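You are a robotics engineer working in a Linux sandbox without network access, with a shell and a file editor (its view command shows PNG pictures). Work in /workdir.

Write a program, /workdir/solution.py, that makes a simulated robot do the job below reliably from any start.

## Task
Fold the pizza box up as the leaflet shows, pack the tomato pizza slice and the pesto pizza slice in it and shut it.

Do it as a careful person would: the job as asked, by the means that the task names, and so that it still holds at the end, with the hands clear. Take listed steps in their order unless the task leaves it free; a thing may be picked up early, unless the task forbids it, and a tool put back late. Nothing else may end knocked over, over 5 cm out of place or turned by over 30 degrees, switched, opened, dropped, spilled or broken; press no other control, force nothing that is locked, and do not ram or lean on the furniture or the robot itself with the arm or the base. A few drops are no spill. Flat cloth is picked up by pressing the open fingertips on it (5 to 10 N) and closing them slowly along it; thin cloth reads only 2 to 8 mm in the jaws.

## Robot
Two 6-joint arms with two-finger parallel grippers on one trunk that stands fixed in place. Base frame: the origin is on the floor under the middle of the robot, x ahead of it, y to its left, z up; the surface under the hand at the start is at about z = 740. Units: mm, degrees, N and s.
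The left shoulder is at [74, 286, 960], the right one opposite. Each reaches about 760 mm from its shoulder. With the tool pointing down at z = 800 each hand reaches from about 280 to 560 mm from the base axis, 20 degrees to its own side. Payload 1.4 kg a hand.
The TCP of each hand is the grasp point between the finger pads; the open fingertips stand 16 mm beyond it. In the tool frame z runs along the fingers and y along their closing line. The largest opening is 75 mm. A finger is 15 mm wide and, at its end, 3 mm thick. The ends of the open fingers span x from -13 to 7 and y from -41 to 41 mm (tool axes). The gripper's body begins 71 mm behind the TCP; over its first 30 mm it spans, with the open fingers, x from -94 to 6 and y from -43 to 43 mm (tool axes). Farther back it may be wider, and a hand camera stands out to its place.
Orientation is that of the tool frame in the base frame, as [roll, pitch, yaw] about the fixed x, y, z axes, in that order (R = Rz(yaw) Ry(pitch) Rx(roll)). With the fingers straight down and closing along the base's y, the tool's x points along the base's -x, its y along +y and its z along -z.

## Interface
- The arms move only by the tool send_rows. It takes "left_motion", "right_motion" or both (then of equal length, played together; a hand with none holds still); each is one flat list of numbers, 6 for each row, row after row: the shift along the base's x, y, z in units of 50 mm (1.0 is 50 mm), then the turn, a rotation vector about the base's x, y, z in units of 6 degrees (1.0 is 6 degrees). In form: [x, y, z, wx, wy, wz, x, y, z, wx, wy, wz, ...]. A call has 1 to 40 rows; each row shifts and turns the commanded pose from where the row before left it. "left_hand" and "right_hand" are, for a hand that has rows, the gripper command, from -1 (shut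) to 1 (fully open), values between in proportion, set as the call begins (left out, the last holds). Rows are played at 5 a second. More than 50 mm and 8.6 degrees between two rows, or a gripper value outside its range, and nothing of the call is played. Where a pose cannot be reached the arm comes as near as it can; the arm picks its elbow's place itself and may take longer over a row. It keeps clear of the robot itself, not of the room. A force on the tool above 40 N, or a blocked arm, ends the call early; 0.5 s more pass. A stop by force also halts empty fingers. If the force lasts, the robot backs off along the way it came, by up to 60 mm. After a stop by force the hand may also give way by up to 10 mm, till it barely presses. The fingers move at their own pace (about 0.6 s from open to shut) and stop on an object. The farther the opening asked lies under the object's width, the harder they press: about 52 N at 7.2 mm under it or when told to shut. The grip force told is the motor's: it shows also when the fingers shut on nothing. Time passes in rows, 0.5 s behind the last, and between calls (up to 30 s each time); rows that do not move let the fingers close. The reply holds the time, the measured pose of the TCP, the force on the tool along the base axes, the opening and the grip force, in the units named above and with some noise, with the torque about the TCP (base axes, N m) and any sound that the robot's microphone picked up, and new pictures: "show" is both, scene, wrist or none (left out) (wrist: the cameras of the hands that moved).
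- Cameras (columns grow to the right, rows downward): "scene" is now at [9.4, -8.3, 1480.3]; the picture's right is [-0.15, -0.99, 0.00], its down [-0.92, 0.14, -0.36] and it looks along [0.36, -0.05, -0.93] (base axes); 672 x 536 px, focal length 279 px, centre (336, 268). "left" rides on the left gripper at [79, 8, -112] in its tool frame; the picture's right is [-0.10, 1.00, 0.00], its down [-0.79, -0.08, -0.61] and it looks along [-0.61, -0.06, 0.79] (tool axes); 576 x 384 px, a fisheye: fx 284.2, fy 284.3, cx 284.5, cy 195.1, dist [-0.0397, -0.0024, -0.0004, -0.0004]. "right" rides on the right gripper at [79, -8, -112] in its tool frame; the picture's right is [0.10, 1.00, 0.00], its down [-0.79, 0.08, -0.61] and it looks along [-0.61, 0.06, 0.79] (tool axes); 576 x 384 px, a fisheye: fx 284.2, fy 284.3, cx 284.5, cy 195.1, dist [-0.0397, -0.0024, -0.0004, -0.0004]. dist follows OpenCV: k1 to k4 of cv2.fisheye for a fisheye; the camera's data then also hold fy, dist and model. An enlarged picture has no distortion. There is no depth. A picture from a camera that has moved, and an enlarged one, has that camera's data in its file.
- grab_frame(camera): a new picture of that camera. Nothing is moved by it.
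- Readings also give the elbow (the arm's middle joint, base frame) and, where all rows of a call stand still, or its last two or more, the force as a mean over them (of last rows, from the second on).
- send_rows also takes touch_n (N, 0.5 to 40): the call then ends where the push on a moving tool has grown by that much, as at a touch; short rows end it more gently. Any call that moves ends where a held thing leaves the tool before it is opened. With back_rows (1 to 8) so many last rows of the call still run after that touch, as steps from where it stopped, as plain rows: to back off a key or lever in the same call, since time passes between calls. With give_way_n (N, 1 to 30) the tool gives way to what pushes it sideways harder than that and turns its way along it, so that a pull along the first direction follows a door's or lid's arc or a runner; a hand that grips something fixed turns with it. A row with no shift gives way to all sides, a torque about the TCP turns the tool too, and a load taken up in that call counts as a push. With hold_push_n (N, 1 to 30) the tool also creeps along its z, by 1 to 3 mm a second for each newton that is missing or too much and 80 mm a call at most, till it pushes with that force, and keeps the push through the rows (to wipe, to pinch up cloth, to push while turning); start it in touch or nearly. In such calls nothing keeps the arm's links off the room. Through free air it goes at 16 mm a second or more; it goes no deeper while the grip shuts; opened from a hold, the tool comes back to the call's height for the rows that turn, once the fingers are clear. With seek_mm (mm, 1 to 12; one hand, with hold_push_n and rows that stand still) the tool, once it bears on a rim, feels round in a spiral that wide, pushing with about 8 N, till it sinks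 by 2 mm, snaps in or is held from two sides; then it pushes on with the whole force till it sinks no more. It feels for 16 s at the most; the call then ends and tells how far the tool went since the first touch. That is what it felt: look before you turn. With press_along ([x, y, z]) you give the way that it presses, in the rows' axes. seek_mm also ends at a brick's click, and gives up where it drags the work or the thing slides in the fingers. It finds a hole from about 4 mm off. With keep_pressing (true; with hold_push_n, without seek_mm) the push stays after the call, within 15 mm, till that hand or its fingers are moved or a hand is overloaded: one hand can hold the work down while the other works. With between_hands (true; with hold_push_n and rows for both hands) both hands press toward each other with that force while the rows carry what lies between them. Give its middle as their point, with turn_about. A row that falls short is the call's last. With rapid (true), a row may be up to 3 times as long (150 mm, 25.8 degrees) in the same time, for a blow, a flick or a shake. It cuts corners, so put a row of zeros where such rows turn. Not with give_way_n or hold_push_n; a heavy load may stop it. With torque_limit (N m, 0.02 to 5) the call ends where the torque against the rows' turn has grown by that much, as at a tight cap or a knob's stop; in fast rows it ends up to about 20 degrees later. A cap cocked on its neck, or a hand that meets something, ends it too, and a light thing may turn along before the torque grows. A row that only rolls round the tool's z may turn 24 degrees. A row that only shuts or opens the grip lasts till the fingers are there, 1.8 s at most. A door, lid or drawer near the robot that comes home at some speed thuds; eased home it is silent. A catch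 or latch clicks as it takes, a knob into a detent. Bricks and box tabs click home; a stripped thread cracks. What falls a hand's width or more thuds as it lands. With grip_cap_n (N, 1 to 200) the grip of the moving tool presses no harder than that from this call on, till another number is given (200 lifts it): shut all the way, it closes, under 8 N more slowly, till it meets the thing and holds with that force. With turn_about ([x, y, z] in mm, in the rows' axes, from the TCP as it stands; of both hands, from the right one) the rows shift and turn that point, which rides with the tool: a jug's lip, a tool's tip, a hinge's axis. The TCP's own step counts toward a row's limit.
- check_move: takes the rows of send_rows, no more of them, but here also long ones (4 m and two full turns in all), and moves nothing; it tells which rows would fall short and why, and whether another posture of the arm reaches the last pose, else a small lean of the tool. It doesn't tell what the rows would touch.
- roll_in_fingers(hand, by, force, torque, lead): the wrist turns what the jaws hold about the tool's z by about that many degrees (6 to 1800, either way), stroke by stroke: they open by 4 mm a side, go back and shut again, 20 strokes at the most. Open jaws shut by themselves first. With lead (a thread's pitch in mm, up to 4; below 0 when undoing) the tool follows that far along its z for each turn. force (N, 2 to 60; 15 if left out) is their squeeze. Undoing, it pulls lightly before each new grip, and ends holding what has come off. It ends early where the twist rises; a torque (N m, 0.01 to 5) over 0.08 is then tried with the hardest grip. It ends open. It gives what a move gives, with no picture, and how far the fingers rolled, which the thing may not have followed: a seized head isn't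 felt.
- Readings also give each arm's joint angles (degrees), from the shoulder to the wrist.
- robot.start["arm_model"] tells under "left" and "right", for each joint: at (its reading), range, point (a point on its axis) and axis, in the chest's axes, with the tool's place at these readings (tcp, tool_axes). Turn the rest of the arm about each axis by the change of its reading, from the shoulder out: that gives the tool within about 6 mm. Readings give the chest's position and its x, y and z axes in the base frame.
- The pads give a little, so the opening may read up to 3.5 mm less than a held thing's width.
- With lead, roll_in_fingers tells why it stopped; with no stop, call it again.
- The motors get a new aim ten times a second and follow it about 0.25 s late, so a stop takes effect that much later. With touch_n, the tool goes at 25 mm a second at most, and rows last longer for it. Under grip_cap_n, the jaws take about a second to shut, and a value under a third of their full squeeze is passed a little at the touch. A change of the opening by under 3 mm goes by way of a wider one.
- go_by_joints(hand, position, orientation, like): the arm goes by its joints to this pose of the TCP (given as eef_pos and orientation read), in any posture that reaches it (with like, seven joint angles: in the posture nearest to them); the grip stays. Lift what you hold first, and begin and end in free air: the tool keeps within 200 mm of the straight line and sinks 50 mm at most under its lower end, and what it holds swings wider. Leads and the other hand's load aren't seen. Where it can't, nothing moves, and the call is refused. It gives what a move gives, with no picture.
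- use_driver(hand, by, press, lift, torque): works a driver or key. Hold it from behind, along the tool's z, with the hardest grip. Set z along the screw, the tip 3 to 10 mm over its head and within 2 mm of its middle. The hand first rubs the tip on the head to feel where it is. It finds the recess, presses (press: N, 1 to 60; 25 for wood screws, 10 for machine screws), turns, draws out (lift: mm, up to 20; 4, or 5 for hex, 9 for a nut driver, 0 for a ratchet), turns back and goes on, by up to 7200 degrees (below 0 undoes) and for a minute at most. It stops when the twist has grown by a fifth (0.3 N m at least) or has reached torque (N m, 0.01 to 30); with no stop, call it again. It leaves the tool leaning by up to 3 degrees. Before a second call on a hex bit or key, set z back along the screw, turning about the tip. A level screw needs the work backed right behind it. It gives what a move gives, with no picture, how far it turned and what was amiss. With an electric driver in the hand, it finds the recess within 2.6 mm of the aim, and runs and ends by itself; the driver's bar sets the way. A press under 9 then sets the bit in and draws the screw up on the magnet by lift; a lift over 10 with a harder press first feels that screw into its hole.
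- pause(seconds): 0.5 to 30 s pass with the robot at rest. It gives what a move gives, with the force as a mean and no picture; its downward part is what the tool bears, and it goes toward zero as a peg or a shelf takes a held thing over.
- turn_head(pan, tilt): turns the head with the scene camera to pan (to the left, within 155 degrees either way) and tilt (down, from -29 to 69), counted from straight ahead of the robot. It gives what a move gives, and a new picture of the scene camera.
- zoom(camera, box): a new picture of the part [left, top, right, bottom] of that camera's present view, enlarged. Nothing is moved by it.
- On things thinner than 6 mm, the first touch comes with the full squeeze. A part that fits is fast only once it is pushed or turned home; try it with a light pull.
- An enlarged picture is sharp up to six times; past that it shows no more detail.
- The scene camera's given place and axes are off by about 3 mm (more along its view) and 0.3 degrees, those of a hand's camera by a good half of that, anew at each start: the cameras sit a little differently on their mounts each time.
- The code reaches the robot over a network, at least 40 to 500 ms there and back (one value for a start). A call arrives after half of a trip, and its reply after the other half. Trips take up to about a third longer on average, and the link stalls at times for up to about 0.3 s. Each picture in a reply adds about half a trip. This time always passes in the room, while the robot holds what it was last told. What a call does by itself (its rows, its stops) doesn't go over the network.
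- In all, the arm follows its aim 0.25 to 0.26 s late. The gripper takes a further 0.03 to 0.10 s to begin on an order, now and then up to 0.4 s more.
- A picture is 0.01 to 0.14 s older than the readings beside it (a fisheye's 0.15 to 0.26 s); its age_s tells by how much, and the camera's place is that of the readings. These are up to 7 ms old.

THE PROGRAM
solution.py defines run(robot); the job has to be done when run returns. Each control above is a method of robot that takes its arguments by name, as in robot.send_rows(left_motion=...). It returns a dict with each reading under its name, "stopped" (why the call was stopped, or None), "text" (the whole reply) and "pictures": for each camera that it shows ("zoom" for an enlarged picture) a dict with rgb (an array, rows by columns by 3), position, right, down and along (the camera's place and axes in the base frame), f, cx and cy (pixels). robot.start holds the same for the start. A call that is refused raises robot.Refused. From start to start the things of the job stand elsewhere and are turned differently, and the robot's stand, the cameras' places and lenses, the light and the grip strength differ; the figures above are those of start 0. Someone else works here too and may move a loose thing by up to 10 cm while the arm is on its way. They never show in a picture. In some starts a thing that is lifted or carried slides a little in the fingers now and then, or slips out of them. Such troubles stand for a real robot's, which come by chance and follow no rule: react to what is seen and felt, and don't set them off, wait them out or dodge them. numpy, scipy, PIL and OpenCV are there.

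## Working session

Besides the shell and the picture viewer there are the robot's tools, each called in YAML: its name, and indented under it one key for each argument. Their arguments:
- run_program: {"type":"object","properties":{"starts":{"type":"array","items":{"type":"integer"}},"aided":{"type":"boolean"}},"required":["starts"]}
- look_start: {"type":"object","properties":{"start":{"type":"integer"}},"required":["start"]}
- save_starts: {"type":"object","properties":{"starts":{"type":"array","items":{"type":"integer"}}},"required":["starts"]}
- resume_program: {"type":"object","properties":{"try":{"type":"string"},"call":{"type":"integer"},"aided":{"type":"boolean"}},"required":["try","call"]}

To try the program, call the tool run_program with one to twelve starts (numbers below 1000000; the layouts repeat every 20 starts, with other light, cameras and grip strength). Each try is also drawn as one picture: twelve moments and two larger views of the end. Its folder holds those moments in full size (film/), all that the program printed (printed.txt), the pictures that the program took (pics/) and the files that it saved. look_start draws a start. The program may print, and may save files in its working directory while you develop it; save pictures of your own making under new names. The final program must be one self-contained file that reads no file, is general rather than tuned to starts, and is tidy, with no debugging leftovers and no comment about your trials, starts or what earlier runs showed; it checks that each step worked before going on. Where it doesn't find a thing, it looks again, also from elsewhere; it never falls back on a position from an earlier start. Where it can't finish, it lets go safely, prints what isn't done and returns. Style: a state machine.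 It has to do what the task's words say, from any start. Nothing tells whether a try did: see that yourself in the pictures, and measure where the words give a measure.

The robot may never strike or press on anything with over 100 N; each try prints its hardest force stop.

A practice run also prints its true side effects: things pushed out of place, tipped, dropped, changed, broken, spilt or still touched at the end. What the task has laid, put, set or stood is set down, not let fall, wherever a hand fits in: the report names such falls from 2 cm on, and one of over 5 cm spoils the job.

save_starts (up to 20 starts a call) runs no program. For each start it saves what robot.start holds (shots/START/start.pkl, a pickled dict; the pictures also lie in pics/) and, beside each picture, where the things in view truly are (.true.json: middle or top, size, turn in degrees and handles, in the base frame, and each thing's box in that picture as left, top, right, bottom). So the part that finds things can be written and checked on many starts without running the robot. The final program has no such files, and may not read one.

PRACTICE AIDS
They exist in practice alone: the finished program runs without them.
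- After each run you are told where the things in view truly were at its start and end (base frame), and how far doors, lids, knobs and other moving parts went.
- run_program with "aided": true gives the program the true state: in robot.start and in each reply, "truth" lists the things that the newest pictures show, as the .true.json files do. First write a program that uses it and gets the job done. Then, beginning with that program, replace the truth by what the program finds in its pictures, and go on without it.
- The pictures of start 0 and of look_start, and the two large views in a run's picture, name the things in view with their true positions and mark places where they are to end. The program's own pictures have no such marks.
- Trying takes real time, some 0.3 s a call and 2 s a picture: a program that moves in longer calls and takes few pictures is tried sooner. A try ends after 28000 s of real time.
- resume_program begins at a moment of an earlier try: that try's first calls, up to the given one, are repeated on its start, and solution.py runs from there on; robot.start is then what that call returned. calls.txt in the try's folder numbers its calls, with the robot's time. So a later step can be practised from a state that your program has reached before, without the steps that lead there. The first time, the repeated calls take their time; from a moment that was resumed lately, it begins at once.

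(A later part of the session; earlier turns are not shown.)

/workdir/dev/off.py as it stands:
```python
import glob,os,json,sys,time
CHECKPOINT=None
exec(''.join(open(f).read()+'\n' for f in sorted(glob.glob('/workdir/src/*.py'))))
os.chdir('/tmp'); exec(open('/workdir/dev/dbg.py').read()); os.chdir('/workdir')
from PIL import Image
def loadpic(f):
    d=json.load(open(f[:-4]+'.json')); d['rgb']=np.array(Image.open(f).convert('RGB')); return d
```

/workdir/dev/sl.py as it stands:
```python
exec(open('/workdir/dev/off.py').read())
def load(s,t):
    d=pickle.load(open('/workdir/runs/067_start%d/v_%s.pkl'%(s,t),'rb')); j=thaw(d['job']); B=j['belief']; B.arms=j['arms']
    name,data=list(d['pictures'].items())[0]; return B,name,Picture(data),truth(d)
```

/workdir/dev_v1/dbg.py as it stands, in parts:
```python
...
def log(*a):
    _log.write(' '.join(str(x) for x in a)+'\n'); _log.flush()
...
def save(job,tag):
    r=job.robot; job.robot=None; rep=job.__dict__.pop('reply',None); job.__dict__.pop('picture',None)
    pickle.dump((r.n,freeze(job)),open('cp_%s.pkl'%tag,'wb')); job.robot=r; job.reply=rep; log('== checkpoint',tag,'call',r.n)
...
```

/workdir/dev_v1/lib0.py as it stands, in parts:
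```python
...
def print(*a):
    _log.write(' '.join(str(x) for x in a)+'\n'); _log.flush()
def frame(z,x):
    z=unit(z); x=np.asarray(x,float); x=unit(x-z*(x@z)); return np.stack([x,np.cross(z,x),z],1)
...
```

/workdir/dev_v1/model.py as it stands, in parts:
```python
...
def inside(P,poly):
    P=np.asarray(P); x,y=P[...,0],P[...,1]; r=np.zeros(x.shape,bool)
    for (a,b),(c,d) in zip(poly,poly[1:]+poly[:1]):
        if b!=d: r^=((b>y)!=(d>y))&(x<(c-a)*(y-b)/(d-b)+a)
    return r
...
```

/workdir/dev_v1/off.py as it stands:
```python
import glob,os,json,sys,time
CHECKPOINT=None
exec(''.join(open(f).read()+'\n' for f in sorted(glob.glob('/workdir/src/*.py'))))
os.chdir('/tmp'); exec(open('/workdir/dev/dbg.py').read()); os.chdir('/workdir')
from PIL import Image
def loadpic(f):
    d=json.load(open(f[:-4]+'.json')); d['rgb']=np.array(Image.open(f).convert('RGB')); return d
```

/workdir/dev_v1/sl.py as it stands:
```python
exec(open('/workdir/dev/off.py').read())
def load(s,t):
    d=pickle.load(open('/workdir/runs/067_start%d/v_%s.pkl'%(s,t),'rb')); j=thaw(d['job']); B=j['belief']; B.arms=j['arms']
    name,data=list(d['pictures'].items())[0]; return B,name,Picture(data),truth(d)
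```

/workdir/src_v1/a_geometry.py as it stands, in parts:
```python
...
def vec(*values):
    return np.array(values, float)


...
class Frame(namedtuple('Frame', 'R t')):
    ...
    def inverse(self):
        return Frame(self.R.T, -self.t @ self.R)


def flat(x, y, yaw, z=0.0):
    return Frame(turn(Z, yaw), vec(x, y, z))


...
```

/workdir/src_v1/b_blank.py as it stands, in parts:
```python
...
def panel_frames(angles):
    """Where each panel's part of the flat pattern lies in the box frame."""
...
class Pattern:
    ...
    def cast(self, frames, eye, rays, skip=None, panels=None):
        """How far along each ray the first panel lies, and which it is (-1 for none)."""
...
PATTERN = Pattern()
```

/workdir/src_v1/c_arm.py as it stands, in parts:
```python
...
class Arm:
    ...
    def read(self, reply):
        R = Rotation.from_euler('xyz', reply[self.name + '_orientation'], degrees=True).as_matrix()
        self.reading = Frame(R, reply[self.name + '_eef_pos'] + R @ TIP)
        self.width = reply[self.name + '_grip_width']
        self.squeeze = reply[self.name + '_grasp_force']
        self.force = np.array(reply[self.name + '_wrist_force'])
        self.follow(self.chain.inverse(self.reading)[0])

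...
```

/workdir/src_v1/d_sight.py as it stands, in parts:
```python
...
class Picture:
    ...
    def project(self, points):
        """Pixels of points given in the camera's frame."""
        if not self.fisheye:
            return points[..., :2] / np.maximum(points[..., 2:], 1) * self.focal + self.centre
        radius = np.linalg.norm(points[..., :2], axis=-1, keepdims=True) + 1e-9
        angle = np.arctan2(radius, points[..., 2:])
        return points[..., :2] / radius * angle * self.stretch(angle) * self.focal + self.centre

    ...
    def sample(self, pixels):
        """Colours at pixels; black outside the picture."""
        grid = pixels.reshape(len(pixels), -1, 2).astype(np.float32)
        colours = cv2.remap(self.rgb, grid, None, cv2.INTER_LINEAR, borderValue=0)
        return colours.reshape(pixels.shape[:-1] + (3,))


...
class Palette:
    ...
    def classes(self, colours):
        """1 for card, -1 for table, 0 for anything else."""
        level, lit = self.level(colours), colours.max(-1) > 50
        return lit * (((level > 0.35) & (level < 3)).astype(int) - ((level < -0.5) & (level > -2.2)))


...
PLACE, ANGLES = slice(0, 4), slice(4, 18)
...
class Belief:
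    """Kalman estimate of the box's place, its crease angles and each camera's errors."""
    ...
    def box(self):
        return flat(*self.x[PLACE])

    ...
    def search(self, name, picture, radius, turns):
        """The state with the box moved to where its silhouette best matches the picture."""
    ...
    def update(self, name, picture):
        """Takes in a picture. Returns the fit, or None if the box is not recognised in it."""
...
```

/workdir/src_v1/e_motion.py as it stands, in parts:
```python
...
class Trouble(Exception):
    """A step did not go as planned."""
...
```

```bash
cd /workdir; f() { grep -v '^ see\|choose\|trim' $1 | sed 's/[fb]e[+-]=8[0-9] //g; s/[fb]e[+-]=9[01] //g; s/lag \[.*\]//; s/side[+-]=[89][0-9] //g' | cut -c1-150; }; f runs/052_start6/log.txt | head -12; tail -n 14 runs/047_start6/solution.py | cut -c1-260; grep -n "REST\|squeeze\|lift" runs/041_start6/log.txt | head -14 | cut -c1-170
```

```text
   half 265 in [-24.3   0.5  17.2] w 28.6 g 2.9 roll -1 F [ 0.3  0.2 -4.9] |5| T(347,101,0,-5,0) front=89 inner=41 top=95
  NOTE 266 stopped in row 6 (right hand): the held thing left the tool; the commanded pose is now the measured one
   down 267 in [-20.4   0.2  -1.9] w 28.6 g 2.2 roll 1 F [-0.3  0.1 -7.5] |9| T(346,98,0,-5,0) front=89 inner=50 top=98
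   up 268 in [-22.3   1.1   0.6] w 28.6 g 2.9 roll 1 F [-0.   0.   1.3] |1| T(346,99,1,-5,0) front=89 inner=50 top=97
   squeeze 269 in [-8.6 -2.1  1. ] w 8.2 g 54.9 roll 0 F [-0.2 -0.1 -0.6] |2| T(347,103,1,-5,0) front=90 inner=110 top=70
   ease 270 in [-8.7 -2.5  0.8] w 9.2 g 9.7 roll 0 F [ 0.  -0.1  0.1] |1| T(346,102,1,-5,0) front=90 inner=110 top=70
   push 271 in [-6.3 -1.3 -2.2] w 9.2 g 9.8 roll 1 F [  0.   -0.1 -10.6] |11| T(346,102,0,-5,0) front=90 inner=106 top=74
   test 272 in [-8.2 -3.  -0.1] w 18.2 g 0.1 roll 1 F [-0.4 -0.  -0.1] |2| T(346,101,0,-5,0) front=89 inner=103 top=76
   open 273 in [-13.8  -2.7   0.2] w 30.1 g 0.0 roll 1 F [-0.1 -0.5 -2.9] |4| T(346,101,0,-5,0) front=89 inner=102 top=76
   clear 274 in [-12.9  -3.9  59. ] w 30.1 g 0.1 roll 2 F [0.1 0.1 1.9] |3| T(346,101,0,-5,0) front=89 inner=102 top=76
after see 276 r 174/231 B(345,101,-5.9) front=89 inner=102 top=76 | T(346,101,0,-5,0) front=89 inner=102 top=76
== checkpoint locked call 276
    j.follow(h,C,'plough',[P(g,*p) for p in path[1:]]); save(j,'over')
def carry(s,h,x,y,yaw,sx=-1):
    s.use(h); s.only=None; at=lambda f,z:Pose(np.array([f*Y,f*X,-Z]).T,vec(81.5*sx,0,z)); D=flat(x,y,yaw,s.belief.x[3]); C=s.belief.box
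    m,f=max((min(s.arms[h].chain.inverse(placed(F,at(f,24)))[1] for F in(C,D)),f) for f in(1,-1))
    s.visit(h,C,at(f,55),36,810); s.see(h); C=s.belief.box
    s.do(h,C,'',at(f,24),step=12); s.do(h,C,'',at(f,24),width=0,cap=200,still=2)
    s.do(h,HOME,'',*[placed(between(C,D,k),at(f,24)) for k in np.linspace(0,1,5)[1:]],step=10,angle=3)
    s.belief.x[:3]=x,y,yaw; s.belief.loosen(PLACE,[6,6,3,0]); s.do(h,D,'',at(f,24),width=30,still=1); s.do(h,D,'',at(f,75)); s.see(h,'carried')
def main(j):
    stroke(j,'left','side-',goal=149,hold=20,N=20,P=5); stroke(j,'left','side+',goal=152,hold=20,N=21,P=4,R=25); save(j,'sides')
    for n in('back ear-','back ear+','front ear-'): j.ear(n)
    carry(j,'left',335,95,0); j.ear('front ear+'); save(j,'ears'); j.use('left')
    stroke(j,'left','top',N=22,P=5,S=13); stroke(j,'left','top',N=18,P=4,S=12); save(j,'stroked')
    front(j)
```

```bash
cd /workdir; git init -q . 2>/dev/null; printf 'runs\nshots\nstart0\n*.png\n*.pkl\n' > .gitignore
git mv -k src/e_motion.py src/f_motion.py 2>/dev/null || true; [ -f src/e_motion.py ] && mv src/e_motion.py src/f_motion.py; mv src/f_folds.py /tmp/f_folds_old.py
cat > src/e_room.py <<'E'
# --------------------------------------------------------------------------- the table top


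def chroma(colours):
    """Log ratios of red to green and of green to blue, which shade does not change."""
    return -np.diff(np.log(colours + 8), axis=-1)


def square(cells):
    return np.ones((cells, cells), np.uint8)


def morph(mask, operation, cells):
    return cv2.morphologyEx(mask.astype(np.uint8), operation, square(cells)) > 0


def table_chroma(belief, name, picture):
    colours = picture.rgb[::4, ::4].reshape(-1, 3)
    colours = colours[(belief.palettes[name].classes(colours) == -1) & (colours.argmax(1) == 1)]
    return np.median(chroma(colours), 0) if len(colours) > 100 else None


class Room:
    """The table's extent and the heights of what stands on it, from the scene camera."""
    CORNER, CELL, SHAPE = vec(100, -600), 5, (160, 280)
    LOW, TALL, PLATFORM = 40, 280, vec(162, 870)

    def __init__(self, belief, picture):
        self.level = belief.box.t[2]
        cells = np.stack(np.meshgrid(*map(np.arange, self.SHAPE), indexing='ij'), -1)
        points = np.dstack([self.CORNER + cells * self.CELL, np.full(self.SHAPE, self.level)])
        camera = belief.camera('scene', picture, belief.x)[0]
        colours = picture.sample(picture.project(camera.inverse()(points)))
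        tint = chroma(colours) - table_chroma(belief, 'scene', picture)
        eye = belief.box.inverse()(camera.t)
        rays = belief.box.inverse()(points.reshape(-1, 3)) - eye
        card = PATTERN.cast(panel_frames(belief.x[ANGLES]), eye, rays)[1].reshape(self.SHAPE) >= 0
        dark = morph(morph(colours.max(-1) < 85, cv2.MORPH_OPEN, 5), cv2.MORPH_DILATE, 3)
        bare = morph(np.linalg.norm(tint, axis=-1) < 0.16, cv2.MORPH_OPEN, 3) & ~dark
        bare |= morph(card, cv2.MORPH_DILATE, 5) & ~dark
        _, parts, sizes, _ = cv2.connectedComponentsWithStats(bare.astype(np.uint8))
        bare &= sizes[parts, cv2.CC_STAT_AREA] > 400
        table = cv2.fillConvexPoly(np.zeros(self.SHAPE, np.uint8),
                                   cv2.convexHull(np.argwhere(bare)[:, ::-1].astype(np.int32)), 1)
        self.inside = cv2.distanceTransform(table, cv2.DIST_L2, 3) * self.CELL
        things = morph((table > 0) & ~bare & ~dark, cv2.MORPH_OPEN, 5)
        for row in range(self.SHAPE[0] // 4, 0, -1):
            things[row - 1] |= things[row] & (dark[row - 1] | (table[row - 1] == 0))
        pale = ~bare & ~dark & (tint[..., 0] < 0.45) & (tint[..., 1] < 0.03)
        tall = morph(morph(pale & things, cv2.MORPH_CLOSE, 13), cv2.MORPH_OPEN, 5)
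        rise = np.cumsum(np.maximum.accumulate(tall), 0) * self.CELL * 2.5
        heights = np.where(rise > 0, np.minimum(self.LOW + rise, self.TALL), things * self.LOW)
        self.heights = cv2.dilate(heights.astype(np.float32), square(5))

    def cells(self, points):
        index = np.round((points[..., :2] - self.CORNER) / self.CELL).astype(int)
        return tuple(np.moveaxis(np.clip(index, 0, np.array(self.SHAPE) - 1), -1, 0))

    def hits(self, points):
        """How many of the points lie in something that stands on the table."""
        heights = self.heights[self.cells(points)]
        return int(((heights > 0) & (points[..., 2] < self.level + heights)).sum())

    def holds(self, box):
        return self.inside[self.cells(box.t)] > 50
E
cat > t/room.py <<'E'
exec(open('/workdir/dev/sl.py').read())
ims=[]
for s in (0,1,2,3,4,5,7,8,9,10):
    B0,n,p,T=load(s,'scene'); B=Belief(B0.arms); B.x[:3]=380,130,0; t=time.time()
    x=B.search('scene',p,220,range(-180,180,4)); B.x=x; B.P[:3,:3]=np.diag([100,100,16]); f=B.update('scene',p)
    R=Room(B,p); b=T['box']
    print(s,'%.1fs'%(time.time()-t),B.x[:3]-(b['centre'][:2]+[b['yaw']]),f and (f.agree.sum(),f.judged.sum()),np.abs(B.x[ANGLES]).max(),table_chroma(B,'scene',p).round(2).tolist())
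    im=np.zeros(R.SHAPE+(3,),np.uint8); im[R.inside>0]=(0,90,0); im[R.inside>50]=(0,140,0); im[R.heights>0]=np.stack([100+R.heights*.55,0*R.heights,R.heights*.9],-1)[R.heights>0]
    P=B.box(PATTERN.points); im[R.cells(P)]=255
    for nm in('leaflet','serving board'):
        o=T.get(nm)
        if o:
            sx,sy=o['size'][:2]; F=flat(*o['centre'][:2],o['yaw']); u=np.linspace(-.5,.5,80)
            im[R.cells(F(np.array([(a*sx,b*sy,0) for a in u for b in(-.5,.5)]+[(b*sx,a*sy,0) for a in u for b in(-.5,.5)])))]=(0,255,255)
    ims.append(np.pad(im[::-1,::-1],((2,2),(2,2),(0,0)),constant_values=128))
ims+=[ims[0]*0]*2
Image.fromarray(cv2.resize(np.vstack([np.hstack(ims[i:i+4]) for i in (0,4,8)]),None,fx=1.1,fy=1.1)).save('/tmp/a.png')
E
python3 t/room.py
```

```text
0 1.8s [-0.6  6.8 -0.5] (np.int64(193), np.int64(212)) 0.03385280982169828 [-0.09000000357627869, 0.11999999731779099]
1 1.8s [ 1.4 -1.1 -0.1] (np.int64(314), np.int64(330)) 0.017125686699335323 [-0.019999999552965164, 0.1899999976158142]
2 1.5s [-1.7  2.7 -0.3] (np.int64(312), np.int64(329)) 0.05506948259709233 [-0.10000000149011612, 0.14000000059604645]
3 1.4s [-1.6  1.3  0.2] (np.int64(227), np.int64(243)) 0.020574942113192923 [-0.07999999821186066, 0.11999999731779099]
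4 1.4s [-1.3 -2.4 -0.5] (np.int64(313), np.int64(330)) 0.030074677114894532 [-0.12999999523162842, 0.03999999910593033]
5 1.5s [-3.4 -3.1  0.7] (np.int64(224), np.int64(241)) 0.05739185994724746 [-0.10000000149011612, 0.09000000357627869]
7 1.5s [ 2.9  2.4 -0.1] (np.int64(225), np.int64(234)) 0.029915593256763188 [-0.07999999821186066, 0.14000000059604645]
8 1.5s [ 2.5 -1.  -0.3] (np.int64(184), np.int64(200)) 0.012586963605467934 [-0.12999999523162842, 0.11999999731779099]
9 1.5s [ 2.4 -4.7  0.4] (np.int64(201), np.int64(218)) 0.047486965070854266 [-0.1599999964237213, 0.029999999329447746]
10 1.5s [ 5.2 -3.5  0.1] (np.int64(266), np.int64(283)) 0.018942231212792572 [-0.12999999523162842, 0.11999999731779099]
```

View /tmp/a.png

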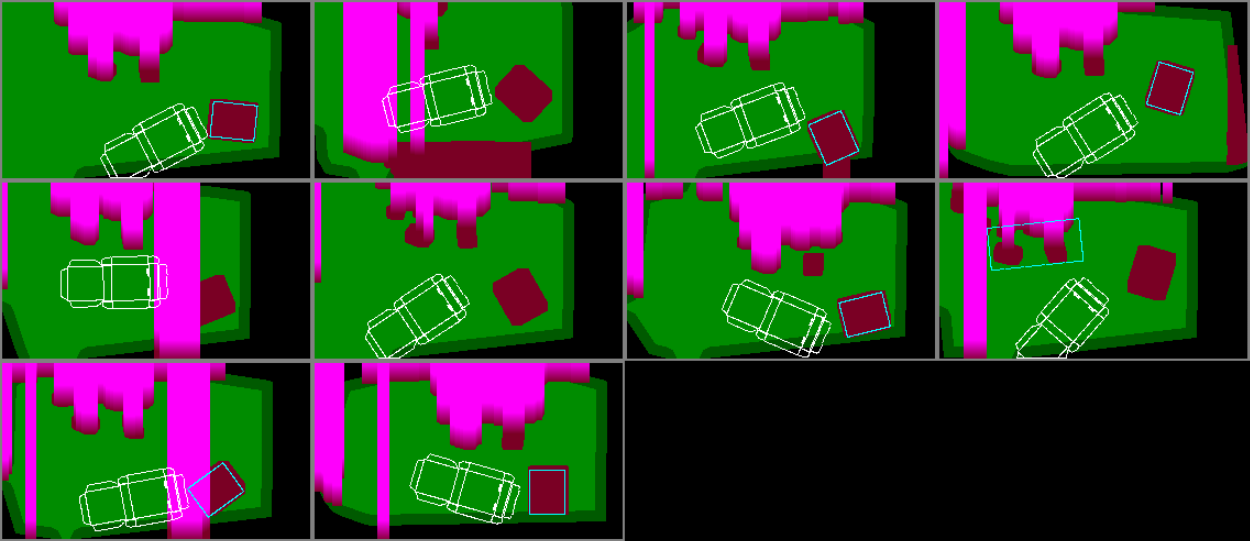

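```bash
cd /workdir; cat > t/room2.py <<'E'
exec(open('/workdir/dev/sl.py').read())
ims=[]
for s in (1,4,8,9):
    B,n,p,T=load(s,'scene'); R=Room
    cells = np.stack(np.meshgrid(*map(np.arange, R.SHAPE), indexing='ij'), -1)
    points = np.dstack([R.CORNER + cells * R.CELL, np.full(R.SHAPE, 740)])
    c=p.sample(p.project(p.frame.inverse()(points))); t=chroma(c)-table_chroma(B,'scene',p)
    g=lambda v:np.repeat(np.clip(v,0,255)[...,None],3,2)
    ims.append(np.hstack([a[::-1,::-1].astype(np.uint8) for a in (c,g(np.linalg.norm(t,axis=-1)*1000),g((t[...,0]-t[...,1])*1000),g(t[...,0]*1000))]))
Image.fromarray(cv2.resize(np.vstack(ims),None,fx=1.2,fy=1.2)).save('/tmp/a.png')
E
python3 t/room2.py
```

```text
Traceback (most recent call last):
  File "/workdir/t/room2.py", line 7, in <module>
    c=p.sample(p.project(p.frame.inverse()(points))); t=chroma(c)-table_chroma(B,'scene',p)
                                                        ~~~~~~~~~^~~~~~~~~~~~~~~~~~~~~~~~~~
TypeError: unsupported operand type(s) for -: 'float' and 'NoneType'
```

View /tmp/a.png

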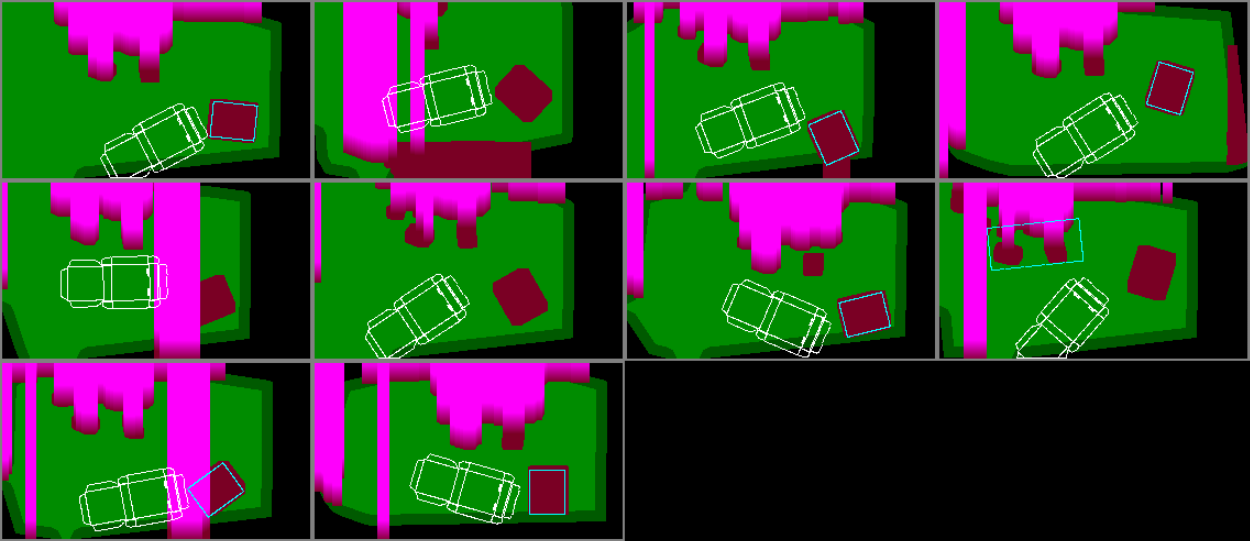

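```bash
cd /workdir; python3 - <<'E'
s=open('src/e_room.py').read()
a=s.index('def table_chroma'); b=s.index('class Room')
s=s[:a]+'''def table_chroma(picture):
    colours = picture.rgb[::4, ::4].reshape(-1, 3)
    red, green = chroma(colours[colours.max(1) > 85]).T
    chosen = (green - red > 0.12) & (red < 0.02) & (green > -0.05) & (green < 0.3)
    if chosen.sum() < 100:
        raise Trouble('the table is not in view')
    return vec(np.median(red[chosen]), np.median(green[chosen]))


'''+s[b:]
s=s.replace("table_chroma(belief, 'scene', picture)","table_chroma(picture)")
open('src/e_room.py','w').write(s)
E
sed -i "s/table_chroma(B,'scene',p)/table_chroma(p)/" t/room*.py; python3 t/room2.py
```

```text
(no output)
```

View /tmp/a.png

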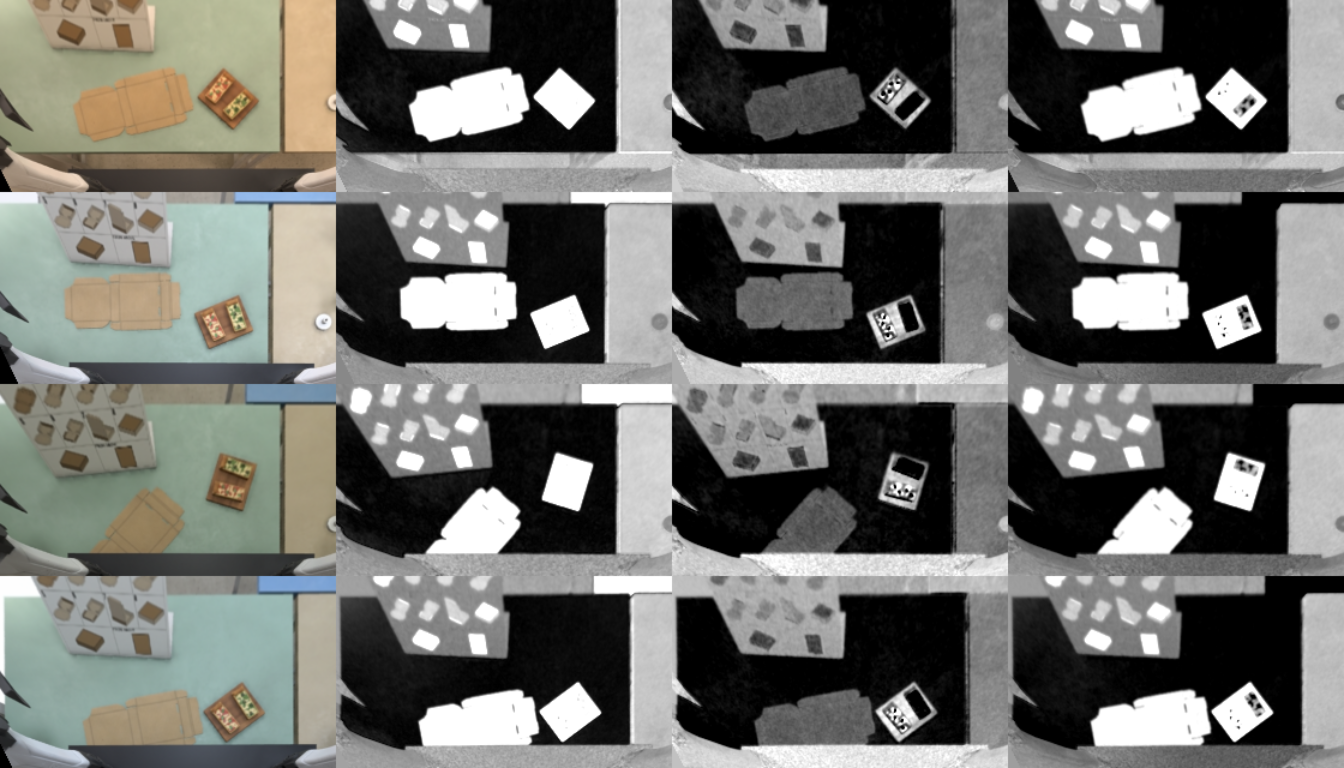

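```bash
cd /workdir; python3 - <<'E'
s=open('src/e_room.py').read()
a=s.index("        dark = morph("); b=s.index("    def cells")
s=s[:a]+'''        bare = morph(np.linalg.norm(tint, axis=-1) < 0.07, cv2.MORPH_OPEN, 3)
        dark = colours.max(-1) < 0.55 * np.median(colours.max(-1)[bare])
        dark = morph(morph(dark, cv2.MORPH_OPEN, 5), cv2.MORPH_DILATE, 3)
        bare = (bare | morph(card, cv2.MORPH_DILATE, 5)) & ~dark
        _, parts, sizes, _ = cv2.connectedComponentsWithStats(bare.astype(np.uint8))
        bare &= sizes[parts, cv2.CC_STAT_AREA] > 1000
        table = cv2.fillConvexPoly(np.zeros(self.SHAPE, np.uint8),
                                   cv2.convexHull(np.argwhere(bare)[:, ::-1].astype(np.int32)), 1)
        self.inside = cv2.distanceTransform(table, cv2.DIST_L2, 3) * self.CELL
        things = morph((table > 0) & ~bare & ~dark, cv2.MORPH_OPEN, 5)
        pale = things & (np.linalg.norm(tint, axis=-1) < 0.2)
        tall = morph(morph(pale, cv2.MORPH_OPEN, 3), cv2.MORPH_CLOSE, 21)
        tall = morph(morph(tall, cv2.MORPH_OPEN, 15), cv2.MORPH_DILATE, 15) & tall
        for row in range(self.SHAPE[0] // 4, 0, -1):
            things[row - 1] |= things[row] & ~bare[row - 1]
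        rise = np.cumsum(np.maximum.accumulate(tall), 0) * self.CELL * 2.5
        heights = np.where(rise > 0, np.minimum(self.LOW + rise, self.TALL), things * self.LOW)
        self.heights = cv2.dilate(heights.astype(np.float32), square(5))

'''+s[b:]
open('src/e_room.py','w').write(s)
E
python3 t/room.py | cut -c1-40 | tail -1
```

```text
10 1.7s [ 5.2 -3.5  0.1] (np.int64(266),
```

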